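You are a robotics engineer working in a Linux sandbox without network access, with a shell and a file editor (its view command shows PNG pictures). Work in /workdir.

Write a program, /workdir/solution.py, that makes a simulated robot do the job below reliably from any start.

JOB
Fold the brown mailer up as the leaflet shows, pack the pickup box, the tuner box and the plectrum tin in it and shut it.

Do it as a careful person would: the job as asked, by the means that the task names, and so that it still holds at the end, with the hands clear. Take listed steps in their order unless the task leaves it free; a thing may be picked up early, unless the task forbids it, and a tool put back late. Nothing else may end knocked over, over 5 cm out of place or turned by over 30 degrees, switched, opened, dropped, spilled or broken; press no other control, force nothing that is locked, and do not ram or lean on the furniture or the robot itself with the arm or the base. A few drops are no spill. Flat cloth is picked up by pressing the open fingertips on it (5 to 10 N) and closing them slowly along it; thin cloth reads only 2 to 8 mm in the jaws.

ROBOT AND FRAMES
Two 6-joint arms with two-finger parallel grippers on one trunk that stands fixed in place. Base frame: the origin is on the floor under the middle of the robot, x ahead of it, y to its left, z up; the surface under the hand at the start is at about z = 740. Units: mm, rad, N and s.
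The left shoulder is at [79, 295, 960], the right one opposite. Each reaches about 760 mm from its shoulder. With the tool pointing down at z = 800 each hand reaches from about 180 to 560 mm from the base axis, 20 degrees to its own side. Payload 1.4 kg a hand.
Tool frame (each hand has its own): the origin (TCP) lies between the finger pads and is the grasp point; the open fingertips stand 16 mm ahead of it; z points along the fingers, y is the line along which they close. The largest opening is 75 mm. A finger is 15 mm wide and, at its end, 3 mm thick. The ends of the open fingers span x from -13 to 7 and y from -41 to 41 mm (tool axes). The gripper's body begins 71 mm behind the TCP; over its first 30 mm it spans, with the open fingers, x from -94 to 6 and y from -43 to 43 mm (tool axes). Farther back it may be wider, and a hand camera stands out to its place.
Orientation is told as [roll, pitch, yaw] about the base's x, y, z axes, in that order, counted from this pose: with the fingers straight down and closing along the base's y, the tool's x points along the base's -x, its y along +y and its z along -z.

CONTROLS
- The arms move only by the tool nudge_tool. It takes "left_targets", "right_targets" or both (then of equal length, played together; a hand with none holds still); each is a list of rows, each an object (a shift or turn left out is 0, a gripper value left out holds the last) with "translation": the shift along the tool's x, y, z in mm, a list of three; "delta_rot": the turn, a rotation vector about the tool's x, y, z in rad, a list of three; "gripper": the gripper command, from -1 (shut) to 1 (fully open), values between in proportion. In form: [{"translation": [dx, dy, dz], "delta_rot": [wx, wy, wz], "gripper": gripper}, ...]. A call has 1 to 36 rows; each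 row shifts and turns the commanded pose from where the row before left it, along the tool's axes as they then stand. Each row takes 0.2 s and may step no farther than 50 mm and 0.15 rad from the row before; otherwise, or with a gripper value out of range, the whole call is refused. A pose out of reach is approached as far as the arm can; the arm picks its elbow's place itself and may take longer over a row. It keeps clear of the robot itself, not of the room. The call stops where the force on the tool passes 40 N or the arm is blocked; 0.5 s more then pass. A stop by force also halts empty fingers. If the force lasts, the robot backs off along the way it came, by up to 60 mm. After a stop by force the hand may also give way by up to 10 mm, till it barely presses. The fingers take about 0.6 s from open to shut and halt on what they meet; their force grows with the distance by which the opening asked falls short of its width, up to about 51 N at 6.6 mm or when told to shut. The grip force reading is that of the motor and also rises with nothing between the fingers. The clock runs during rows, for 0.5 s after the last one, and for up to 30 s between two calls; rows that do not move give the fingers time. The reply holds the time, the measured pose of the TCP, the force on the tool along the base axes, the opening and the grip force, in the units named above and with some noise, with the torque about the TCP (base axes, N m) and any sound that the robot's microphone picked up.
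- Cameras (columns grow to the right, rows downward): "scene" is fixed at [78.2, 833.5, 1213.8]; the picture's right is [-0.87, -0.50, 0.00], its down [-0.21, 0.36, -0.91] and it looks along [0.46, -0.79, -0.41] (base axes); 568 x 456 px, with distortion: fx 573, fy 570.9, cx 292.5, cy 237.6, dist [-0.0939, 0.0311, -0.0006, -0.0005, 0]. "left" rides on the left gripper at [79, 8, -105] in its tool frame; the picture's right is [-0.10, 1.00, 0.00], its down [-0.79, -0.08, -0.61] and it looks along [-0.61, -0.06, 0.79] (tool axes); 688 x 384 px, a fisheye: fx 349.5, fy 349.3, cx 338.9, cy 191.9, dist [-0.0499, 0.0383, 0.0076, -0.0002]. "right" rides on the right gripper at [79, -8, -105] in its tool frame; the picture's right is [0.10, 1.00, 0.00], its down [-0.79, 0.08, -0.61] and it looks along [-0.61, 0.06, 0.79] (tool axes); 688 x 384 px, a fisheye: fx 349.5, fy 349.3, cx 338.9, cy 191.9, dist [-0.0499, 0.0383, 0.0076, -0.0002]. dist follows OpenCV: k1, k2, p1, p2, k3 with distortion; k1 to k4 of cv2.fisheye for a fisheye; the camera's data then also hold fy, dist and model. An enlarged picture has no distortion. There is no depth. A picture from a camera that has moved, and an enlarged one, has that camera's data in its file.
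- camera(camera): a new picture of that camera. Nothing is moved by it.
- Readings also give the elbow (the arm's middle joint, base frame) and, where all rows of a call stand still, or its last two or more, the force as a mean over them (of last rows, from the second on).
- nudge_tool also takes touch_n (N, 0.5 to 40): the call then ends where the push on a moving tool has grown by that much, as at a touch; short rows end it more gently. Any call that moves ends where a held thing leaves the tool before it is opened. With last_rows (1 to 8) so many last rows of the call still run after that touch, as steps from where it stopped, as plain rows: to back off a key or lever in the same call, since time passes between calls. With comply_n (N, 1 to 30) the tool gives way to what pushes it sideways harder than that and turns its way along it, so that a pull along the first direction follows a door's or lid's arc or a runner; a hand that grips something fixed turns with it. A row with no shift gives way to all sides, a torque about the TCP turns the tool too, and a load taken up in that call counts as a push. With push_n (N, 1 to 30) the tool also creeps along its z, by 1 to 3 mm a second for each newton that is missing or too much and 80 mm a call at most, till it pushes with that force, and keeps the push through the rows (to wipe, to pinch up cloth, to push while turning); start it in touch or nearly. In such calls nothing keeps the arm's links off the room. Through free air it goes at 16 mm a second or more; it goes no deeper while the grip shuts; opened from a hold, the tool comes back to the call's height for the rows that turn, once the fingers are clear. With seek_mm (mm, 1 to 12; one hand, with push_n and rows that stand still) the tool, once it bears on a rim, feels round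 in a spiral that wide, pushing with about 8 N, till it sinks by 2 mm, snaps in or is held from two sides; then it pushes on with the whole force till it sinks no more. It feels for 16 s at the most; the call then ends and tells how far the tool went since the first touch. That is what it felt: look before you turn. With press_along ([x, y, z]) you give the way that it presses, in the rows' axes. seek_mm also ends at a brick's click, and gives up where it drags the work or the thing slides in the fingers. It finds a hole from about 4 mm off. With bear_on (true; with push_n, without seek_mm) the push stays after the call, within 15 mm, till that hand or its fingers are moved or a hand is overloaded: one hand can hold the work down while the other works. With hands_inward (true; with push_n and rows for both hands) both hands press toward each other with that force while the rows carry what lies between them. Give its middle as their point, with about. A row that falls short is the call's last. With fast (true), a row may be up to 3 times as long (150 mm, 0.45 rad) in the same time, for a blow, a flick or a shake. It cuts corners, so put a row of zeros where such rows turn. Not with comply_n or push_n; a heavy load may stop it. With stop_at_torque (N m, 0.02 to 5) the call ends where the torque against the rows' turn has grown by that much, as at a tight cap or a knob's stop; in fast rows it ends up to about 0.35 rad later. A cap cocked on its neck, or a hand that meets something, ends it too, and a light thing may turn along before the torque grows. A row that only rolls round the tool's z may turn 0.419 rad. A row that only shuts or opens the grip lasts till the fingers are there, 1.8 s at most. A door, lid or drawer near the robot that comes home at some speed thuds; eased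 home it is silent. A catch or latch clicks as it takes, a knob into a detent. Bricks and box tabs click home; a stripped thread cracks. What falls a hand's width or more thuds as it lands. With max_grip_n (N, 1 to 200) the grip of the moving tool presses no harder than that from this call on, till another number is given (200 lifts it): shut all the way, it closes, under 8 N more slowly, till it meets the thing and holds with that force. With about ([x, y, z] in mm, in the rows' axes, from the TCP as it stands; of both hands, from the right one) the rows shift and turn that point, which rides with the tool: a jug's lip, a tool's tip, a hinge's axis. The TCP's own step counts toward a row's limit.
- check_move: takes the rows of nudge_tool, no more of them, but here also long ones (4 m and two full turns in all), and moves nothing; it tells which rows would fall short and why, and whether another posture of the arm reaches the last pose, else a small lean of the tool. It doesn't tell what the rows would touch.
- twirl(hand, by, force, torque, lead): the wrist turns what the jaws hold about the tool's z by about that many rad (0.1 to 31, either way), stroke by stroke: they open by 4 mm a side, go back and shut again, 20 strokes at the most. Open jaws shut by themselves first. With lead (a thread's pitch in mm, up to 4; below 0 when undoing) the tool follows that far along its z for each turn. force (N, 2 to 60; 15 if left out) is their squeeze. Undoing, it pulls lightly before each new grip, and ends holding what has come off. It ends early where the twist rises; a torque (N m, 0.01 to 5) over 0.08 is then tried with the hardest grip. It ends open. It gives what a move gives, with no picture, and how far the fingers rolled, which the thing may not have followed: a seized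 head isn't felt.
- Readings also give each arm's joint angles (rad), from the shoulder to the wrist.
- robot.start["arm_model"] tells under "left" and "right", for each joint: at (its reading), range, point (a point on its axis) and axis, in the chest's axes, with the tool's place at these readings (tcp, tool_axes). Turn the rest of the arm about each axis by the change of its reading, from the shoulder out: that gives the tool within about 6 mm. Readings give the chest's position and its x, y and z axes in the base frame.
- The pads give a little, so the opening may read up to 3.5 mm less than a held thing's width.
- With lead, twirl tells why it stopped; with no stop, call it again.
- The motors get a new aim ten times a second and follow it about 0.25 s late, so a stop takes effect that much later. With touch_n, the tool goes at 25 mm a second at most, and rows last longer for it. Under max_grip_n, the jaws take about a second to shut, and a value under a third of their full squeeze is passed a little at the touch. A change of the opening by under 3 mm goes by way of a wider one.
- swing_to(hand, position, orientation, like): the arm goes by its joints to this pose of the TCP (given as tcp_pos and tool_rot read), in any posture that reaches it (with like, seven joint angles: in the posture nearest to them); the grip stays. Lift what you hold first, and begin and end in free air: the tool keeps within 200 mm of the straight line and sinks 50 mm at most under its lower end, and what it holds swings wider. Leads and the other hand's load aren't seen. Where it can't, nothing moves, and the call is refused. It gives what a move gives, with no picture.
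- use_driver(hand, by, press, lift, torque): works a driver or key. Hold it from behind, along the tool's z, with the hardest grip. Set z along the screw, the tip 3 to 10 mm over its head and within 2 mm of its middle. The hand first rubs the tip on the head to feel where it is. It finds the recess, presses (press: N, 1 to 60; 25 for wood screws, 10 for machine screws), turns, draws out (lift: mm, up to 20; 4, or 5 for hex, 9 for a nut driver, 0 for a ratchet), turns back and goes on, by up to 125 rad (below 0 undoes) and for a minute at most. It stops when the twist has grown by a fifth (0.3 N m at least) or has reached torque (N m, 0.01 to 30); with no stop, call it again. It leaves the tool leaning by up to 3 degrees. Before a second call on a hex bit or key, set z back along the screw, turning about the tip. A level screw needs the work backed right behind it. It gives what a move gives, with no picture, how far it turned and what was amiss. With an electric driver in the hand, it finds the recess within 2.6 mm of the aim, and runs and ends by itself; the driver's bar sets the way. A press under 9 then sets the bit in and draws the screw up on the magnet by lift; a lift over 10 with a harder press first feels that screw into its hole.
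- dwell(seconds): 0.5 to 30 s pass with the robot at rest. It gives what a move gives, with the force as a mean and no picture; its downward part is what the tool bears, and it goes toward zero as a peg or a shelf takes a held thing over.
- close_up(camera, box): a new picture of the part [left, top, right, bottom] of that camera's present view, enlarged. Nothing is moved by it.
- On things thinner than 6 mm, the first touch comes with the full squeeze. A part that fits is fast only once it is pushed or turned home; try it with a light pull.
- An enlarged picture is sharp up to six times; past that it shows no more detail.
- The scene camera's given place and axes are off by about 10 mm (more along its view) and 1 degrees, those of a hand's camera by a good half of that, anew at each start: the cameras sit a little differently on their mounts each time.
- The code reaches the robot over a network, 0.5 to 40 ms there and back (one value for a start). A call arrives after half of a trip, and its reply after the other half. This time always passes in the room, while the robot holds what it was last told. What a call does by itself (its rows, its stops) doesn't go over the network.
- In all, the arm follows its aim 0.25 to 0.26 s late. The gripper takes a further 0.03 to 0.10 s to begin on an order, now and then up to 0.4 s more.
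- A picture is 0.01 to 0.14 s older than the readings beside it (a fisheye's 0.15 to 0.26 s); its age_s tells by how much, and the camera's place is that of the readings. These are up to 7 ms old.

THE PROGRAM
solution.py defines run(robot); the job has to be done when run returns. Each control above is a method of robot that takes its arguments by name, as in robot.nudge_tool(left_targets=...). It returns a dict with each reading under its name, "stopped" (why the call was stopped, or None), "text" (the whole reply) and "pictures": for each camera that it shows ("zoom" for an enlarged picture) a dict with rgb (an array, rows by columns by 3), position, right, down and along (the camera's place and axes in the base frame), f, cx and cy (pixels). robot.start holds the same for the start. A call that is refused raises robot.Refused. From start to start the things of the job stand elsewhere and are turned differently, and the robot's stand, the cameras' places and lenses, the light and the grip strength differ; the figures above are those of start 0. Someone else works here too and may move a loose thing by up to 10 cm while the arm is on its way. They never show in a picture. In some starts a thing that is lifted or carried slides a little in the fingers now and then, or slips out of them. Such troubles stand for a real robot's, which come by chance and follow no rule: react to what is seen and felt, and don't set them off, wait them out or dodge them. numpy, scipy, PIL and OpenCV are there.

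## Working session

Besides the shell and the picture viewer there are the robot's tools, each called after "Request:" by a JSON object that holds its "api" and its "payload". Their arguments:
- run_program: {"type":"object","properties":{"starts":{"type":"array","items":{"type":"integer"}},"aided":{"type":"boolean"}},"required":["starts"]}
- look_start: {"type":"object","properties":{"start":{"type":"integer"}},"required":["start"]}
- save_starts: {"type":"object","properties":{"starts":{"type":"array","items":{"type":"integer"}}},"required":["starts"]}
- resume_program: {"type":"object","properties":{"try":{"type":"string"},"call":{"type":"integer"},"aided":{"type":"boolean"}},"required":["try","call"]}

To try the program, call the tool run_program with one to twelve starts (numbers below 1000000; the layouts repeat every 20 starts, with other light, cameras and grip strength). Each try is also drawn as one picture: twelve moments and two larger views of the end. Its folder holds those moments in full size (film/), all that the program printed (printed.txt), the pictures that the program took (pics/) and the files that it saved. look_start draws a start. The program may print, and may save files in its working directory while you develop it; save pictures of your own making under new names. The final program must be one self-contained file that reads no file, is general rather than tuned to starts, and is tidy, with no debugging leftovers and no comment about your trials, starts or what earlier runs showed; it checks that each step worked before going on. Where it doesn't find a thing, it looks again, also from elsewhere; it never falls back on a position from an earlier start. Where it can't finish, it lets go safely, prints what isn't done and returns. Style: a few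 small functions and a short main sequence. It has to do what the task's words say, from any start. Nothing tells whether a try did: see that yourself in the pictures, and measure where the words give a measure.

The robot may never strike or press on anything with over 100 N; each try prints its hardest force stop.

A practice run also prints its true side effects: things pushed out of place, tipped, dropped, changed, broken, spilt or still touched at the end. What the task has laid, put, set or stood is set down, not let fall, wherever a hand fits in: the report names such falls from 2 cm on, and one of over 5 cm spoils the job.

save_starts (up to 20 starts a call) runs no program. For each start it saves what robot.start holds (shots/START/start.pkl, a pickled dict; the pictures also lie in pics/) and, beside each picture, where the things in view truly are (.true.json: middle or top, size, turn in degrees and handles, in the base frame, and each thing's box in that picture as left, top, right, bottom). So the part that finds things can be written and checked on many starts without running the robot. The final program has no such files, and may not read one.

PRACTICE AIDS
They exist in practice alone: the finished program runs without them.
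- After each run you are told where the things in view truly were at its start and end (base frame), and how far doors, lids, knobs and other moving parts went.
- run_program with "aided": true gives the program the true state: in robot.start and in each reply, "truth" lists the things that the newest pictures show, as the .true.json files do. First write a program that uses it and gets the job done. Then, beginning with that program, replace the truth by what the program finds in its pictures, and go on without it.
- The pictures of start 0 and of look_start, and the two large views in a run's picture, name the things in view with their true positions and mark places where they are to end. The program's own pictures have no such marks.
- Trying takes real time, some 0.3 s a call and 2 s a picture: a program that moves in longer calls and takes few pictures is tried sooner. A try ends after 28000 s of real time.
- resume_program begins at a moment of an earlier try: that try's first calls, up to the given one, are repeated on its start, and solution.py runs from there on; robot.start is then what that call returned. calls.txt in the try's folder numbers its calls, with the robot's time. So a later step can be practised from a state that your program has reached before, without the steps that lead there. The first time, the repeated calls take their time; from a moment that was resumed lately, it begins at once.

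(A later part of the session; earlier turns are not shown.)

```bash
cd /workdir; cat src/a_geometry.py src/b_arms.py src/c_model.py src/c_views.py
```

```text
"""Fold a roll-end mailer, pack three things in it and shut it.

Lengths are in mm and angles in degrees, but for the joints (rad).
Box axes: u toward the lid, v to the left, w up, from the table under the middle of the floor.
"""
import re

import cv2
import numpy as np
from scipy.ndimage import distance_transform_edt
from scipy.optimize import least_squares
from scipy.spatial.transform import Rotation

TABLE = 740.0
LEFT, RIGHT = 1, -1
NAME = {LEFT: 'left', RIGHT: 'right'}
TIP = np.array([0, 0, 16.0])


class Failed(Exception):
    """A step could not be done."""


# ---------------------------------------------------------------- geometry

def vec(*values):
    return np.array(values, float)


def unit(v):
    return np.asarray(v, float) / np.linalg.norm(v)


def rotation(rotvec):
    return cv2.Rodrigues(np.asarray(rotvec, float))[0]


def rotvec(R):
    return Rotation.from_matrix(R).as_rotvec()


def turn(axis, degrees):
    return rotation(unit(axis) * np.radians(degrees))


def frame(R=np.eye(3), p=(0, 0, 0)):
    T = np.eye(4)
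    T[:3, :3], T[:3, 3] = R, p
    return T


def offset(x):
    """The small move with shift x[:3] and rotation vector x[3:]."""
    return frame(rotation(x[3:6]), x[:3])


def hinge(point, axis, degrees):
    R = turn(axis, degrees)
    return frame(R, point - R @ point)


def apply(T, points):
    return np.asarray(points, float) @ T[:3, :3].T + T[:3, 3]


def inverse(T):
    return frame(T[:3, :3].T, -T[:3, :3].T @ T[:3, 3])


def on_table(x, y, yaw):
    return frame(turn((0, 0, 1), yaw), (x, y, TABLE))


def pointing(fingers, camera):
    """Tool axes with the fingers along the first direction and the camera toward the second."""
    z = unit(fingers)
    x = unit(camera - z * np.dot(camera, z))
    return np.stack([x, np.cross(z, x), z], 1)


def tool(place, R, point=TIP):
    """The tool pose that brings a point of the tool to a place."""
    return frame(R, place - R @ point)


def blend(A, B, share):
    R = A[:3, :3] @ rotation(share * rotvec(A[:3, :3].T @ B[:3, :3]))
    return frame(R, A[:3, 3] + share * (B[:3, 3] - A[:3, 3]))


def gap(A, B):
    """Distance and angle (rad) between two poses."""
    return np.linalg.norm(A[:3, 3] - B[:3, 3]), np.linalg.norm(rotvec(A[:3, :3].T @ B[:3, :3]))


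def cos(degrees):
    return np.cos(np.radians(degrees))


def sin(degrees):
    return np.sin(np.radians(degrees))


# ---------------------------------------------------------------- arms

def hand_shape(opening):
    """Points on the two fingers, the gripper's body and its camera, in the tool's axes."""
    slices = ((16, -8, 2), (0, -20, 6.5), (-20, -35, 12), (-40, -55, 19), (-58, -97, 24))
    finger = vec(*[(x, opening / 2 + y, z) for z, back, thick in slices for x in (4, back / 2, back) for y in (0, thick)])
    body = vec(*[(x, y, z) for x in (4, -46, -97) for y in (-43, 0, 43) for z in (-71, -90)])
    return finger, finger * (1, -1, 1), body, vec((100, 25, -105), (100, -25, -105), (-76, 0, -200))


class Arm:
    """One arm: its model, its errors (joint offsets, base, camera mount) and its present aim."""
    JOINTS = [0, 1, 3, 4, 5, 6]
    STIFFNESS = vec(80, 80, 80, 10, 10, 10) * 1000
    SPREAD = np.r_[[.012] * 3, [.04] * 3, [10] * 3, [.005] * 3, [5] * 3, [.009] * 3]

    def __init__(self, side, start):
        self.side, self.name = side, NAME[side]
        model, chest = start['arm_model'][self.name], vec(*start['chest position'])
        self.at, limits, points, axes = (np.array(model[k])[self.JOINTS] for k in ('at', 'range', 'point', 'axis'))
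        self.range = (limits + [.045, -.045]).T
        self.range[0, 2] = .45
        self.points, self.axes = points + chest, axes / np.linalg.norm(axes, axis=1)[:, None]
        self.home = frame(Rotation.from_matrix(np.array(model['tool_axes']).T).as_matrix(), model['tcp'] + chest)
        self.errors = np.zeros(18)
        self.read(start)
        self.opening = self.width
        self.relax()

    def relax(self):
        self.aim, self.sent, self.push = self.joints, np.r_[self.joints, self.opening], np.zeros(3)
        self.bearing = False

    def chain(self, joints):
        """The tool pose as the robot reckons it, and the joints' points and axes."""
        R, t, points, axes = np.eye(3), np.zeros(3), [], []
        for point, axis, angle in zip(self.points, self.axes, joints - self.at):
            points.append(R @ point + t)
            axes.append(R @ axis)
            R = R @ rotation(axis * angle)
            t = points[-1] - R @ point
        return frame(R, t) @ self.home, np.array(points), np.array(axes)

    def solve(self, T, joints, limits=(-np.inf, np.inf)):
        """The joint angles near the given ones for a reckoned pose, and the miss that is left."""
        for _ in range(40):
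            now, points, axes = self.chain(joints)
            miss = np.r_[T[:3, 3] - now[:3, 3], 150 * rotvec(T[:3, :3] @ now[:3, :3].T)]
            J = np.vstack([np.cross(axes, now[:3, 3] - points).T, 150 * axes.T])
            wanted = joints + 1e-6 * np.sign(J.T @ miss)
            J *= np.clip(wanted, *limits) == wanted
            step = np.linalg.solve(J.T @ J + (4 + np.linalg.norm(miss) * 20) * np.eye(6), J.T @ miss)
            if abs(step).max() < 3e-5:
                break
            joints = np.clip(joints + step * min(1, .4 / abs(step).max()), *limits)
        return joints, np.linalg.norm(miss)

    def base(self, errors):
        shoulder = frame(p=self.points[0])
        return shoulder @ offset(errors[6:12]) @ inverse(shoulder)

    def true_pose(self, joints, errors=None):
        errors = self.errors if errors is None else errors
        return self.base(errors) @ self.chain(joints + errors[:6])[0]

    def true_camera(self, joints, given, errors=None):
        errors = self.errors if errors is None else errors
        mount = frame(p=(79, 0, -105))
        in_tool = mount @ offset(errors[12:]) @ inverse(mount) @ inverse(self.chain(joints)[0]) @ given
        return self.true_pose(joints, errors) @ in_tool

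    def joints_for(self, T, near=None):
        near = self.aim if near is None else near
        joints, miss = self.solve(inverse(self.base(self.errors)) @ T, near + self.errors[:6], self.range + self.errors[:6])
        return joints - self.errors[:6], miss

    def reaches(self, *poses):
        joints = self.at
        for T in poses:
            joints, miss = self.joints_for(T, joints)
            if miss > 1:
                return False
        return True

    def read(self, reply):
        R = Rotation.from_euler('xyz', reply[self.name + '_tool_rot']).as_matrix() * [-1, 1, -1]
        rough = np.array(reply[self.name + '_joint angles'])[self.JOINTS]
        self.joints = self.solve(frame(R, reply[self.name + '_tcp_pos']), rough)[0]
        self.width = reply[self.name + '_grip_width']
        self.force = vec(*reply[self.name + '_ft_force'])

    @property
    def pose(self):
        return self.true_pose(self.joints)

    @property
    def goal(self):
        return self.true_pose(self.aim)

    def leg(self, waypoint):
        """Pose, force and opening before and after a waypoint."""
        before = [self.goal, self.push, self.opening]
        after = list(before)
        for part in waypoint if isinstance(waypoint, tuple) else (waypoint,):
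            after[2 - np.ndim(part)] = part
        return before, after

    def head_for(self, T, push, opening):
        """Aim at a true pose; gives the joints and the opening to ask for, so that the fingertips push with a force there."""
        self.aim, miss = self.joints_for(T)
        if miss > 2: far(self.name, T[:3, 3], miss, self.aim)
        if miss > 30 and not S.get('fake'):
            raise Failed(f'the {self.name} hand cannot reach {T[:3, 3].round()}')
        self.push, self.opening = push, opening
        pose, points, axes = self.chain(self.aim)
        give = np.cross(axes, apply(pose, TIP) - points) @ push / self.STIFFNESS
        return np.r_[np.clip(self.aim + give, *self.range), opening]

    def row(self, target):
        step = inverse(self.chain(self.sent[:6])[0]) @ self.chain(target[:6])[0]
        self.sent = target
        return {'translation': step[:3, 3].tolist(), 'delta_rot': rotvec(step[:3, :3]).tolist(),
                'gripper': float(np.clip(target[6] / 37.5 - 1, -1, 1))}


class Rig:
    """Both arms and the cameras, in true coordinates."""

    def __init__(self, robot):
        self.robot = robot
        self.arms = {side: Arm(side, robot.start) for side in NAME}
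        self.reply = robot.start

    def __getitem__(self, side):
        return self.arms[side]

    def take(self, reply):
        self.reply = reply
        for arm in self.arms.values():
            arm.read(reply)

    def move(self, paths, step=40, rest=0, free=False, **options):
        """Play paths {side: [waypoint, ...]} together.

        A waypoint is a pose, an opening, a force to push with, or a tuple of these; what it leaves out stays.
        """
        plan = []
        for k in range(max(map(len, paths.values()))):
            legs = {self[side]: self[side].leg(path[k] if k < len(path) else ()) for side, path in paths.items()}
            count = max(self.steps(a[0], b[0], step, np.linalg.norm(a[1] - b[1]) * 2) for a, b in legs.values())
            for share in np.arange(1, count + 1) / count:
                plan.append({arm: arm.head_for(blend(a[0], b[0], share), *(x + share * (y - x) for x, y in zip(a[1:], b[1:])))
                             for arm, (a, b) in legs.items()})
        done = self.play(plan + plan[-1:] * (rest + free), **options)
        for side in paths if free else ():
            self[side].sent = np.r_[self[side].joints, self[side].opening]
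        return done

    def play(self, plan, **options):
        """Send a plan, a list of {arm: joints and opening}; False if a pose was out of reach."""
        for arm in plan[0]:
            arm.bearing = options.get('bear_on', False)
        loose = [arm for arm in self.arms.values() if not arm.bearing]
        pressing = {arm: arm.sent for arm in loose if arm.push.any()}
        while plan:
            plan = self.in_rows(plan)
            rows = {arm.name + '_targets': [arm.row(entry[arm]) for entry in plan[:36]] for arm in plan[0]}
            self.take(self.robot.nudge_tool(**rows, **options))
            stop = self.reply['stopped']
            if stop and 'left the tool' in stop:
                for arm in loose:
                    arm.sent = np.r_[arm.joints, arm.opening]
                first = {**pressing, **{arm: arm.sent for arm in plan[0]}}
                plan = self.in_rows([first], 12) + [{**first, **entry} for entry in plan[int(re.search(r'row (\d+)', stop)[1]):] or plan[-1:]]
            elif stop:
                for arm in self.arms.values():
                    arm.relax()
                raise Failed(stop)
            elif 'out of reach' in self.reply['text']:
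                for arm in plan[0]:
                    arm.relax()
                if S.get('strict'): raise Failed('out of reach')
                return False
            else:
                plan = plan[36:]
        return True

    def in_rows(self, plan, step=44):
        """The plan with no step longer than a row may be."""
        rows = [{arm: arm.sent for arm in plan[0]}]
        for entry in plan:
            before = rows[-1]
            count = max(self.steps(arm.chain(before[arm][:6])[0], arm.chain(entry[arm][:6])[0], step) for arm in entry)
            rows += [{arm: before[arm] + (entry[arm] - before[arm]) * k / count for arm in entry} for k in range(1, count + 1)]
        return rows[1:]

    @staticmethod
    def steps(A, B, step, more=0):
        distance, angle = gap(A, B)
        return max(1, int(np.ceil(max((distance + more) / step, angle * 320 / min(step * 2.5, max(step, 40))))))

    def go(self, side, *path, **options):
        return self.move({side: path}, **options)

    def look(self, side):
        """A picture from a hand's camera."""
        return View(self.robot.camera(camera=NAME[side])['pictures'][NAME[side]], self[side])




# ---------------------------------------------------------------- the mailer

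def mirrored(half):
    return half + [(u, -v) for u, v in half[::-1]]


def mailer_panels():
    """Each panel of the flat blank: what it hangs on, a point of its crease, the way it runs from there, and its outline."""
    ear = [(54.5, 84.5), (54.5, 128), (58.5, 132), (101, 132), (115.5, 109), (117, 84.5)]
    panels = {'floor': (None, None, None, mirrored([(-51.5, 88), (51.5, 88)])),
              'front': ('floor', (-51.5, 0), (-1, 0), mirrored([(-119, 85), (-51.5, 85)])),
              'back': ('floor', (51.5, 0), (1, 0), mirrored([(51.5, 85), (119.3, 85)])),
              'lid': ('back', (119.3, 0), (1, 0), mirrored([(119.3, 77.1), (218.9, 77.1)])),
              'flap': ('lid', (218.9, 0), (1, 0), mirrored([(218.9, 72.3), (263, 72.3), (275, 66), (280.5, 55)]))}
    halves = {'front ear': ('front', 84.5, [(-u, v) for u, v in ear]), 'back ear': ('back', 84.5, ear),
              'outer': ('floor', 88, [(-52.5, 88), (-52.5, 156), (52.5, 156), (52.5, 88)]),
              'top': ('{} outer', 156, [(-50, 156), (-50, 163), (50, 163), (50, 156)]),
              'inner': ('{} top', 163, [(-48.3, 163), (-45.5, 229), (45.5, 229), (48.3, 163)]),
              'wing': ('lid', 77.1, [(122, 77.1), (127.5, 97), (140.5, 115), (163, 135.5), (191, 135.5), (211, 77.1)])}
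    for side, name in NAME.items():
        for part, (parent, v, outline) in halves.items():
            panels[f'{name} {part}'] = parent.format(name), (0, side * v), (0, side), [(u, side * v) for u, v in outline]
    return panels


PANELS = mailer_panels()


def folded(angles):
    """The move that takes each panel from the flat blank to its place, in the box's axes."""
    moves = {'floor': np.eye(4)}
    for name, (parent, point, way, _) in PANELS.items():
        if parent:
            moves[name] = moves[parent] @ hinge(vec(*point, 1.5), (way[1], -way[0], 0), angles.get(name, 0))
    return moves
# ---------------------------------------------------------------- pictures

class View:
    """A picture with its camera's pose and its colour maps."""

    def __init__(self, picture, arm=None):
        self.picture, self.arm = picture, arm
        axes = np.stack([picture[k] for k in ('right', 'down', 'along')], 1)
        self.pose = self.given = frame(Rotation.from_matrix(axes).as_matrix(), picture['position'])
        if arm:
            self.joints, self.hand, self.opening = arm.joints, arm.pose, arm.width
            self.pose = arm.true_camera(self.joints, self.given)
        log = np.log(cv2.GaussianBlur(picture['rgb'].astype('f4') + 4, (0, 0), .8))
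        self.warmth = (log[..., 0] + log[..., 1]) / 2 - log[..., 2]
        self.redness = log[..., 0] - log[..., 1]
        self.light = log.mean(2)

    def pixels(self, points, pose=None):
        p = self.picture
        x, y, z = np.moveaxis(apply(inverse(self.pose if pose is None else pose), points), -1, 0)
        k = p.get('dist')
        if p.get('model') == 'fisheye':
            r = np.hypot(x, y) + 1e-9
            t = np.minimum(np.arctan2(r, z), 1.4)
            scale = t * np.polyval([k[3], k[2], k[1], k[0], 1], t * t) / r
            x, y = x * scale, y * scale
        else:
            x, y = np.clip([x, y] / np.maximum(z, 1e-3), -2, 2)
            if p.get('model') == 'radial':
                r = x * x + y * y
                scale = np.polyval([k[4], k[1], k[0], 1], r)
                x, y = (x * scale + 2 * k[2] * x * y + k[3] * (r + 2 * x * x),
                        y * scale + 2 * k[3] * x * y + k[2] * (r + 2 * y * y))
        return np.stack([p['cx'] + p['f'] * x, p['cy'] + p.get('fy', p['f']) * y], -1)

    def rays(self, pixels):
        """The directions in which a hand's camera sees pixels."""
        p = self.picture
        K = vec((p['f'], 0, p['cx']), (0, p['fy'], p['cy']), (0, 0, 1))
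        flat = cv2.fisheye.undistortPoints(pixels.astype(float)[:, None], K, vec(*p['dist']))[:, 0]
        rays = np.c_[flat, np.ones(len(flat))] @ self.pose[:3, :3].T
        return rays / np.linalg.norm(rays, axis=1)[:, None]

    def clear(self):
        """Where the camera's own hand does not hide the view."""
        mask = np.ones(self.light.shape, 'u1')
        for part in hand_shape(self.opening + 3)[:3]:
            cv2.fillConvexPoly(mask, cv2.convexHull(self.pixels(apply(self.hand, part)).astype('i4')), 0)
        return cv2.erode(mask, np.ones((19, 19)))

    def tints(self):
        """Warmth and redness, counted from those of the card."""
        return self.warmth - self.arm.card[0], self.redness - self.arm.card[1]

    def sample(self, image, points, pose=None):
        """An image's values where the points show; NaN outside it."""
        px = self.pixels(points, pose).astype('f4')
        values = cv2.remap(image, px.reshape(len(px), -1, 2), None, cv2.INTER_LINEAR, borderValue=np.nan)
        return values.reshape(px.shape[:-1])

    def browns(self):
        """Warmth and light where card or wood shows, NaN elsewhere."""
        ground = grid(np.arange(230, 520, 4), np.arange(-200, 240, 4), TABLE)
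        warmth, redness = self.sample(self.warmth, ground), self.sample(self.redness, ground)
        brown = warmth > np.nanpercentile(warmth, 85) - .35
        mask = (abs(self.warmth - np.median(warmth[brown]) - .04) < .22) & (abs(self.redness - np.median(redness[brown])) < .12)
        mask = cv2.erode(mask.astype('u1'), np.ones((5, 5))) > 0
        return [np.where(mask, image, np.nan).astype('f4') for image in (self.warmth, self.light)]


def grid(xs, ys, z):
    return np.stack(np.meshgrid(xs, ys, z, indexing='ij'), -1)[:, :, 0].astype(float)
```

```bash
cd /workdir; cat src/d_blank.py src/e_fold.py
```

```text
# ---------------------------------------------------------------- the flat blank

OUTLINE = [(-119, 12), (-119, 85), (-117, 87), (-115.5, 109), (-101, 132), (-58.5, 132), (-54.5, 128), (-52.5, 133),
           (-52.5, 156), (-48.3, 157), (-45.5, 229), (45.5, 229), (48.3, 157), (52.5, 156), (52.5, 133), (54.5, 128),
           (58.5, 132), (101, 132), (115.5, 109), (117, 87), (123, 80), (127.5, 97), (140.5, 115), (163, 135.5),
           (191, 135.5), (211, 77.5), (218.9, 77.5), (221, 72.3), (263, 72.3), (275, 66), (280.5, 55), (280.5, 0)]
CREASES = [((-51.5, 0), (-51.5, 80)), ((51.5, 0), (51.5, 80)), ((119.3, 0), (119.3, 72)), ((218.9, 0), (218.9, 68)),
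           ((-48, 88), (-16, 88)), ((48, 88), (16, 88)), ((60, 85), (112, 85)), ((-60, 85), (-112, 85)),
           ((128, 77.1), (205, 77.1))]
STEP_FILTER = vec(-1, -1, -1, -1, -1, -.5, 0, .5, 1, 1, 1, 1, 1) / 5.5
LINE_FILTER = vec(1, 1, .6, 0, -.6, -1.2, -1.6, -1.2, -.6, 0, .6, 1, 1) / 5.2


def spread(segments, spacing, height):
    """Points spread along level segments, and the normals to their left."""
    points, normals = [], []
    for a, b in np.array(list(segments), float):
        count = int(np.linalg.norm(b - a) // spacing)
        for k in range(count):
            points.append([*a + (b - a) * (k + .5) / count, height])
            normals.append(np.cross((0, 0, 1), [*unit(b - a), 0]))
    return np.array(points), np.array(normals)


def along(segments):
    """Points along segments of the blank's left half and of its mirror image, and their normals."""
    return [np.vstack([half, half * [1, -1, 1]]) for half in spread(segments, 6, 3)]


EDGE_POINTS, EDGE_NORMALS = along(zip(OUTLINE, OUTLINE[1:]))
CREASE_POINTS, CREASE_NORMALS = along(CREASES)


def search_blank(view):
    """Likely places (x, y, yaw) of the flat blank, best first: its outline is less warm than the wood."""
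    xs, ys = np.arange(-150, 900, 4), np.arange(-520, 540, 4)
    top = view.sample(view.browns()[0], grid(xs, ys, TABLE + 3))
    slopes = [cv2.GaussianBlur(np.nan_to_num(np.clip(g, -.03, .03)), (0, 0), 1.3) for g in np.gradient(top)]
    found = []
    for yaw in range(-51, 52, 3):
        R = turn((0, 0, 1), yaw)
        cells = np.round(EDGE_POINTS @ R.T / 4).astype(int)
        score = sum(n[0] * slopes[0][82 + i:166 + i, 76 + j:188 + j] + n[1] * slopes[1][82 + i:166 + i, 76 + j:188 + j]
                    for (i, j, _), n in zip(cells, EDGE_NORMALS @ R.T))
        i, j = np.unravel_index(score.argmax(), score.shape)
        found.append((score[i, j], xs[82 + i], ys[76 + j], yaw))
    return [place[1:] for place in sorted(found, reverse=True)[:3]]


def fit_blank(view, box, reaches=(16, 12, 8, 5, 3, 3)):
    """The camera's pose in the box's axes, from the blank's edges and creases, and how many points agree."""
    warmth, light = view.browns()
    points, normals = np.vstack([EDGE_POINTS, CREASE_POINTS]), np.vstack([EDGE_NORMALS, CREASE_NORMALS])
    tangents, is_edge = np.cross((0, 0, 1), normals), np.arange(len(points)) < len(EDGE_POINTS)
    guess, x = inverse(box) @ view.pose, np.zeros(6)
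    for reach in reaches:
        pose, across = guess @ offset(x), np.arange(-reach - 3, reach + 3.1, .5)
        strips = (points[:, None, None] + normals[:, None, None] * across[:, None, None]
                  + tangents[:, None, None] * vec(-2, 0, 2)[:, None])
        windows = [np.lib.stride_tricks.sliding_window_view(view.sample(image, strips, pose).mean(2), 13, 1)
                   for image in (warmth, light)]
        shifts, good = peaks(np.where(is_edge[:, None], windows[0] @ STEP_FILTER, windows[1] @ LINE_FILTER), .015)
        if good.sum() < 30:
            return pose, 0
        seen = (points + normals * (shifts / 2 - reach)[:, None])[good]
        px = view.pixels(seen, pose)
        way = (view.pixels(seen + tangents[good], pose) - px)[:, ::-1] * [-1, 1]
        way /= np.linalg.norm(way, axis=1)[:, None]
        fit = least_squares(lambda x: np.r_[((view.pixels(points[good], guess @ offset(x)) - px) * way).sum(1),
                                            x / vec(40, 40, 40, .15, .15, .15)],
                            x, loss='cauchy', f_scale=reach / 5, x_scale=vec(1, 1, 1, .003, .003, .003))
        x = fit.x
    return guess @ offset(x), int((abs(fit.fun[:-6]) < 1).sum())


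def peaks(responses, least):
    """Where each row peaks, between its samples, and whether that peak can be trusted."""
    rows, filled = np.arange(len(responses)), np.nan_to_num(responses)
    best = filled.argmax(1)
    k = np.clip(best, 1, filled.shape[1] - 2)
    before, top, after = filled[rows, k - 1], filled[rows, k], filled[rows, k + 1]
    good = (np.isfinite(responses).mean(1) > .7) & (top > least) & (k == best)
    return k + (before - after) / np.minimum(before + after - 2 * top, -1e-6) / 2, good


def flat_place(T):
    return vec(*T[:2, 3], np.degrees(np.arctan2(T[1, 0], T[0, 0])))


def sight_blank(view, guess=None):
    """The camera's pose in the box's axes, or None if the flat blank is not made out."""
    pose, agreeing = fit_blank(view, guess) if guess is not None else (None, 0)
    if agreeing < 170:
        pose, agreeing = max((fit_blank(view, on_table(*place)) for place in search_blank(view)), key=lambda f: f[1])
    note('sight', agreeing)
    return pose if agreeing >= 170 else None


def adjust(rig, sights, box):
    """Fit both arms' errors and the blank's place to all sights; gives the blank's frame and each sight's miss."""
    def misses(x):
        errors, box = {LEFT: x[:18], RIGHT: x[18:36]}, on_table(*x[36:])
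        moves = [inverse(box @ seen) @ view.arm.true_camera(view.joints, view.given, errors[view.arm.side])
                 for view, seen in sights]
        return np.array([np.r_[apply(T, (0, 0, 200)) - (0, 0, 200), 150 * rotvec(T[:3, :3])] for T in moves]) * 2

    spread = np.tile(Arm.SPREAD, 2)
    x = np.r_[rig[LEFT].errors, rig[RIGHT].errors, flat_place(box)]
    x = least_squares(lambda x: np.r_[misses(x).ravel(), x[:36] / spread], x, loss='soft_l1', f_scale=2,
                      x_scale=np.r_[spread, 10, 10, 2], ftol=1e-4).x
    rig[LEFT].errors, rig[RIGHT].errors = x[:18], x[18:36]
    return on_table(*x[36:]), np.linalg.norm(misses(x), axis=1) / 2


def parked(side):
    return frame(pointing((0, 0, -1), (-1, 0, 0)), (300, 300 * side, 985)), 75


def survey_poses(side, box):
    """Varied poses from which a hand's camera sees the middle of the blank."""
    target = apply(box, (40, 0, 0))
    for ahead, inward, roll, distance in ((0, 5, 0, 200), (-12, 10, -35, 150), (-5, 40, 0, 170), (25, 30, 30, 170),
                                          (20, 35, 90, 170), (0, 5, 70, 130), (30, -5, 10, 130)):
        R = turn((1, 0, 0), -side * inward) @ turn((0, 1, 0), -ahead) @ turn((0, 0, 1), -side * roll) @ parked(side)[0][:3, :3]
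        T = tool(target, R, vec(15, 0, 0) + distance * vec(-.25, 0, .97))
        T[:3, 3] = np.maximum(T[:3, 3], (285, -np.inf, TABLE + 85))
        yield T


def calibrate(rig):
    """Look at the flat blank from many sides, learn the arms' errors from it and give its frame."""
    rig.move({side: [parked(side)] for side in NAME})
    sights, box = [], None
    for side in NAME:
        overview = frame(pointing((0, -.1 * side, -1), (-1, 0, 0)), (340, 70 * side, 965))
        rig.go(side, overview, rest=1)
        view = rig.look(side)
        seen = sight_blank(view)
        if seen is not None:
            sights.append((view, seen))
            box = adjust(rig, sights, view.pose @ inverse(seen))[0]
        for T in survey_poses(side, box):
            if rig[side].reaches(T) and rig.go(side, T, rest=1):
                view = rig.look(side)
                seen = sight_blank(view, box)
                if seen is not None:
                    sights.append((view, seen))
        box, misses = adjust(rig, sights, box)
        note('cal', flat_place(box), misses, np.degrees(rig[side].errors[:6]), rig[side].errors[6:9], rig[side].errors[12:15])
        rig.go(side, parked(side))
    return box


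# ---------------------------------------------------------------- folding

CARD = 3.0
DOWN, FREE = vec(0, 0, -1), np.zeros(3)


def leaning(side, inward=0, ahead=0, camera=(-1, 0, 0)):
    """Tool axes (box axes) for a hand on one side, its fingers slanting inward and toward the lid."""
    return pointing(vec(np.tan(np.radians(ahead)), -side * np.tan(np.radians(inward)), -1), vec(*camera) * (1, side, 1))


def lowest_tip(R, opening):
    """The corner of the fingertips that is nearest to the table."""
    corners = vec(*[(x, y * (opening / 2 + 2), 16) for x in (-7, 3) for y in (-1, 1)])
    heights = corners @ R[2]
    return corners[heights < heights.min() + .5].mean(0)


def lowest_pad(R, opening):
    """The lowest point of the edge that ends the lower finger's pad."""
    corners = vec(*[(x, y * opening / 2, 16) for x in (-7, 3) for y in (-1, 1)])
    heights = corners @ R[2]
    return corners[heights < heights.min() + .5].mean(0)


class Crease:
    """A hinge in the box's axes: its middle, the way that its panel runs when unfolded, and the way that it rises."""

    def __init__(self, middle, flat, rising=(0, 0, 1)):
        self.middle, self.flat, self.rising = vec(*middle), vec(*flat), vec(*rising)

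    def along(self, angle):
        return self.flat * cos(angle) + self.rising * sin(angle)

    def at(self, angle, reach, v=0, behind=CARD / 2):
        """A point on the panel's outer face, shifted by v to the left."""
        return self.middle + reach * self.along(angle) - behind * self.along(angle + 90) + (0, v, 0)

    def force(self, angle, onward):
        return onward * self.along(angle + 90)

    def turned(self, box, angle):
        """The move of the room that turns the panel by an angle."""
        return box @ hinge(self.middle, np.cross(self.flat, self.rising), angle) @ inverse(box)


FRONT, BACK = Crease((-51.5, 0, 1.5), (-1, 0, 0)), Crease((51.5, 0, 1.5), (1, 0, 0))


class Hand:
    """A hand that works on the box with one point of its fingers, in the box's axes."""

    def __init__(self, rig, side, box, R, point=TIP):
        self.rig, self.side, self.box, self.R, self.point = rig, side, box, R, vec(*point)

    def at(self, place, force=FREE, R=None):
        return self.box @ tool(vec(*place), self.R if R is None else R, self.point), self.box[:3, :3] @ force

    def go(self, *path, **options):
        return self.rig.go(self.side, *path, **options)

    @property
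    def place(self):
        return apply(inverse(self.box) @ self.rig[self.side].pose, self.point)


def hold_down(rig, side, box, place, inward=25, ahead=0, opening=0, force=21, brace=FREE, entry=None):
    """Press the fingertips on the card, so that the other hand can work on it; gives the way out again.

    The hand comes down at u = entry, leaning away from the lid, whose top edge its wrist would meet.
    """
    R, tilted = leaning(side, inward, ahead, (0, 1, 0)), leaning(side, inward, 16, (0, 1, 0))
    hand, over = Hand(rig, side, box, R, lowest_tip(R, opening)), (place[0] if entry is None else entry, place[1])
    way = [(*hand.at((*over, 105), R=tilted), 0), (*hand.at((*over, 16), R=tilted), 0), (*hand.at((*place, 13)), opening)]
    hand.go(*way)
    hand.go(hand.at((*place, CARD - 1)), force * DOWN, force * DOWN + brace, step=10, tag='hold')
    return side, way[::-1]


def let_up(rig, hold):
    side, way = hold
    rig.go(side, FREE, step=12)
    rig.go(side, way[0], step=12)
    rig.go(side, *way[1:])


def carry(rig, side, moves, **options):
    """Take the hand through moves of the room, each counted from where the hand is now."""
    start = rig[side].goal
    return rig.go(side, *[move @ start for move in moves], **options)


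def stand_by(rig, side, box):
    """Bring a working hand out to the side of the box."""
    rig.go(side, box @ tool(vec(-45, side * 195, 130), leaning(side, 25, 10)), free=True)


def set_crease(rig):
    """A crease that is kept bent for a while springs back less."""
    rig.take(rig.robot.dwell(seconds=25))


def pinch_panel(rig, side, box, u, root, length, top):
    """Take hold of a flat panel's outer edge: one fingertip pushes against the edge and rises, lets go and slides under."""
    inward, edge = vec(0, -side, 0), vec(u, side * (root + length), 0)
    crease = Crease((u, side * root, CARD / 2), -inward)
    for lean, margin in ((45, 6), (50, 9), (42, 9), (48, 12)):
        R, start = leaning(side, lean), edge - margin * inward
        hand = Hand(rig, side, box, R, lowest_pad(R, 24))
        hand.go((*hand.at(start + (0, 0, 70)), 24), hand.at(start + (0, 0, 10)))
        peek(rig, side)
        hand.go(hand.at(start), 5 * DOWN, step=8)
        hand.go(2 * DOWN, hand.at(edge, 2 * DOWN + 3 * inward), hand.at(edge, 3 * DOWN + 8 * inward), step=1.5, tag='in')
        hand.go(*[hand.at(crease.at(angle, length, behind=0), np.interp(angle, (30, 60), (8, 4)) * inward)
                  for angle in np.linspace(0, top, 5)], step=6, tag='pried')
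        hand.go(FREE, hand.at(crease.at(top, length + 15, side * top * .6)), hand.at(start + (0, 0, 6)), step=15, tag='let')
        hand.go(hand.at(edge + 20 * inward + (0, 0, 6)), hand.at(crease.at(45, length - 20)), step=8)
        hand.point = TIP
        hand.go((*hand.at(crease.at(45, length - 20, behind=0), R=leaning(side, 45)), 0), step=3, rest=2, tag='pinch')
        if rig[side].width > 1:
            return
    raise Failed('a flat panel could not be lifted')


def pinch_wing(rig, side, box):
    holder = hold_down(rig, -side, box, (150, -side * 50), ahead=10, opening=20, force=22)
    pinch_panel(rig, side, box, 177, 77.1, 58.4, 35)
    let_up(rig, holder)


def start_walls(rig, side, box):
    """With a wing in the hand, bend the front and the back wall so far that a finger fits under each."""
    holder = hold_down(rig, -side, box, (-72, -side * 40), opening=20, force=18)
    carry(rig, side, [FRONT.turned(box, -angle) for angle in (10, 20, 30, 40, 28, 16)], step=20, tag='front')
    let_up(rig, holder)
    carry(rig, side, [FRONT.turned(box, angle) for angle in (8, 16)], step=20)
    holder = hold_down(rig, -side, box, (-25, -side * 30), opening=20)
    carry(rig, side, [BACK.turned(box, angle) for angle in (15, 30, 45, 58, 70, 58, 43, 28)], step=20, tag='back')
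    let_up(rig, holder)


def push_back(rig, side, box, start, *stages):
    """Push the back wall through stages (angle, reach, v, force) with the fingers' straight edge."""
    hand = Hand(rig, side, box, leaning(side, 45), (4, 0, 16))
    hand.go((*hand.at(BACK.at(start + 12, 130, side * 185)), 0), hand.at(BACK.at(start, 122, side * 160)),
            hand.at(BACK.at(start + 1, 122, side * 110)), step=25)
    hand.go(*[hand.at(BACK.at(angle, reach, side * v), BACK.force(angle, force)) for angle, reach, v, force in stages],
            step=12, rest=3, tag='back')
    if stages[-1][0] > 100:
        set_crease(rig)
    hand.go(*[hand.at(BACK.at(angle, 55, side * 66)) for angle in np.linspace(stages[-1][0] - 7, 68, 4)],
            hand.at(BACK.at(66, 55, side * 190) + (0, 0, 50)), step=20, tag='off')


def fold_back(rig, side, box):
    """Let the wing go and push the back wall far over, so that it springs back to upright."""
    holder = hold_down(rig, -side, box, (-31, 0), inward=20, ahead=44)
    rig.go(side, 20, rig[side].goal @ frame(p=(0, 0, -40)), step=15)
    push_back(rig, side, box, 20, (35, 118, 90, .5), (50, 108, 72, 1), (65, 90, 66, 1.3), (80, 68, 66, 2), (95, 56, 66, 2.5),
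              (110, 55, 66, 3), (125, 55, 66, 3.5), (143, 55, 66, 6))
    let_up(rig, holder)


def fold_front(rig, side, box):
    """Hook a finger under the front wall's edge and push the wall far over."""
    holder = hold_down(rig, -side, box, (29, -side * 8), inward=40, force=22, brace=vec(-3, 0, 0), entry=0)
    R = leaning(side, 30, 20, (0, 1, 0))
    hand = Hand(rig, side, box, R)

    def at(angle, reach, opening, v, force=FREE):
        hand.point = lowest_pad(R, opening)
        return *hand.at(FRONT.at(angle, reach, side * v), force), opening

    hand.go((*hand.at((-100, side * 110, 110)), 60), at(30, 85, 60, 24), at(4, 76, 60, 24))
    peek(rig, side)
    hand.go(at(4, 63, 60, 24, vec(4, 0, 0)), at(12, 61, 60, 24, vec(5, 0, 1)), at(25, 58, 55, 24, vec(5, 0, 1)),
            at(45, 55, 45, 30, vec(4, 0, 1)), step=8, tag='a45')
    hand.go(*[at(angle, 53, 24, v, FRONT.force(angle, force)) for angle, v, force in ((70, 48, 2.5), (95, 64, 2.5), (120, 70, 3), (143, 70, 6))],
            step=12, rest=3, tag='front')
    set_crease(rig)
    hand.go(at(135, 55, 24, 70), at(110, 58, 30, 70), at(90, 60, 30, 70), at(78, 62, 30, 70), at(78, 110, 30, 70), step=20, tag='off')
    let_up(rig, holder)


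def hold_open(rig, side, box):
    """Hold the floor down with open fingers, which also keep the front and back walls from leaning in."""
    return hold_down(rig, side, box, (0, side * 34), inward=30, opening=56, entry=4)


def hold_wall(rig, side, box, v=40, force=22):
    """Grip the front wall upright and press the box down by it; gives the way out again."""
    hand = Hand(rig, side, box, leaning(side, 42, 0, (0, 1, 0)))
    hand.go((*hand.at((-66, side * (v + 40), 115)), 56), hand.at((-66, side * v, 45)), step=30)
    hand.go((*hand.at((-56, side * v, 44)), 24), (*hand.at((-51.5, side * v, 44)), 0), step=6, rest=2, tag='grip')
    if rig[side].width < 1:
        raise Failed('the front wall is not in the fingers')
    hand.go(force * DOWN, step=10, tag='hold')
    return side, [(*hand.at((-54, side * v, 44)), 36), hand.at((-56, side * (v + 40), 115))]


def ear_hand(rig, side, box, wall):
    return Hand(rig, side, box, leaning(side, 33, 12, (-.25, -1, 0)) if wall is FRONT else leaning(side, 35, 0, (-.1, -1, 0)))


def fold_ear(rig, side, box, wall):
    """Push an ear round till it points into the box. The wall gives way to the push, first inward, then outward."""
    def ear(tilt):
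        return Crease(wall.at(tilt, 32, side * 85, 0), (0, side, 0), wall.along(tilt + 90))

    hand = ear_hand(rig, side, box, wall)
    hand.go((*hand.at(ear(66).at(0, 85, behind=22) + (0, 0, 50)), 0), hand.at(ear(66).at(0, 60, behind=22) + (0, 0, 15)),
            hand.at(ear(66).at(0, 33, behind=20) + (0, 0, 8)), step=30)
    peek(rig, side)
    for angle, tilt, force in ((10, 84, 1), (40, 86, 1.5), (70, 85, 1.7), (100, 78, 2), (125, 70, 2.5), (142, 64, 3.5)):
        hand.go(hand.at(ear(tilt).at(angle, 33, behind=4), ear(tilt).force(angle, force)), step=10, tag=f'e{angle}')
    set_crease(rig)
    hand.go(*[hand.at(ear(tilt).at(angle, 34, behind=4)) for angle, tilt in ((130, 66), (100, 70), (75, 70), (60, 70))],
            hand.at(ear(70).at(55, 34, side * 60, 4) + (0, 0, 30)), step=20, tag='off')


def right_walls(rig, side, box):
    """Push the front and the back wall upright again."""
    push_back(rig, side, box, 45, (60, 108, 72, .5), (72, 85, 66, 1), (82, 64, 66, 1.5), (92, 56, 66, 2))
    stand_by(rig, side, box)
    hand = ear_hand(rig, side, box, FRONT)
    outside = [hand.at(FRONT.at(60, 45, side * v, 16) + (0, 0, w)) for v, w in ((150, 50), (110, 5), (62, 5))]
    hand.go(*outside, step=30)
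    hand.go(hand.at(FRONT.at(92, 45, side * 62, 4), FRONT.force(90, 2)), step=10, rest=2, tag='front')
    hand.go(*outside[::-1], step=30, tag='off')


def fold_side(rig, side, box):
    """Raise a side against the ears, roll its inner wall over them and squeeze it home."""
    pinch_panel(rig, side, box, -26, 135, 94, 60)
    outer = Crease((-26, side * 88, 1.5), (0, side, 0))
    carry(rig, side, [outer.turned(box, angle) for angle in (15, 30, 45)], step=20, tag='carried')
    rig.go(side, 30, rig[side].goal @ frame(p=(0, 0, -45)), step=15, tag='released')
    hand = Hand(rig, side, box, leaning(side, 45), (0, 0, 16))
    hand.go((*hand.at(outer.at(45, 185)), 0), hand.at(outer.at(15, 160)), hand.at(outer.at(15, 100)), step=25, tag='under')
    hand.go(*[hand.at(outer.at(angle, 60, behind=4), outer.force(angle, 1.5), leaning(side, 45, ahead)) for angle, ahead in ((40, 10), (60, 20))], step=12, tag='s60')
    hand.go(*[hand.at(outer.at(angle, 60, behind=4), outer.force(angle, force), leaning(side, 40, 28)) for angle, force in ((75, 2), (90, 3))], step=12, tag='s90')
    shot(rig,'s90',(0,side*80,60),110)
    inner = Crease((-3, side * 85, 71), (0, 0, 1), (0, -side, 0))

    def at(angle, reach, opening, force, inward=0):
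        hand.R = leaning(side, inward, 33)
        hand.point = vec(-2, -side * opening / 2, 16)
        return *hand.at(inner.at(angle, reach, behind=5), inner.force(angle, force)), opening

    hand.go(*[at(*stage) for stage in ((0, 48, 0, 1.5, 35), (30, 48, 30, 1.5, 20), (60, 48, 60, 2, 5), (90, 48, 68, 2), (110, 48, 62, 2),
                                       (130, 48, 48, 2), (150, 42, 32, 1), (165, 32, 20, 0))], step=10, tag='rolled')
    lock_side(rig, side, box)


def lock_side(rig, side, box):
    """Squeeze the double wall near its top and rock the hand, which drags the inner wall down till its tab clicks."""
    hand, top = Hand(rig, side, box, leaning(side, 0, 33), (0, 0, 10)), vec(-8, side * 84.5, 59)
    hand.go((*hand.at(top), 16), step=6, tag='top')
    hand.go(5, rest=2, tag='squeeze'); ang(rig, side, 'squeezed')
    for lean in (-12, -18, -24):
        hand.go(hand.at(top, 2 * DOWN, leaning(side, lean, 33)), step=4, tag='x'); ang(rig, side, f'lean{lean}')
    hand.go(FREE, 30, step=10); ang(rig, side, 'open')
    hand.point = TIP
    hand.go(hand.at((-8, side * 84.5, 95)), 0, step=20)
    hand.go(hand.at((-8, side * 83, 71)), 10 * DOWN, step=6, tag='pressed'); ang(rig, side, 'pressed')
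    hand.go(FREE, hand.at((-20, side * 84.5, 110)), step=15, tag='off'); ang(rig, side, 'off')
    shot(rig,'side',(0,0,50),130)


def flatten_wing(rig, side, box):
    """Squeeze a wing flat with the lid, and stand the back wall upright by it."""
    def at(angle, out, behind):
        R = turn((0, 1, 0), angle - 90).T @ leaning(side, 45, 0, (0, -1, 0))
        return hand.at(BACK.at(angle, 112 + out, side * (70 + out), behind), R=R)

    hand = Hand(rig, side, box, None)
    hand.go((*at(80, 75, -12), 75), at(80, 0, -12), step=30, tag='around')
    peek(rig, side)
    hand.go((*at(88, 0, 0), 20), (*at(92, 0, 0), 0), step=8, rest=2, tag='flat')
    rig.take(rig.robot.dwell(seconds=15)); shot(rig,'flat',(30,side*70,100),130)
    hand.go((*at(86, 0, 0), 40), at(86, 75, 0), step=20, tag='off')
```

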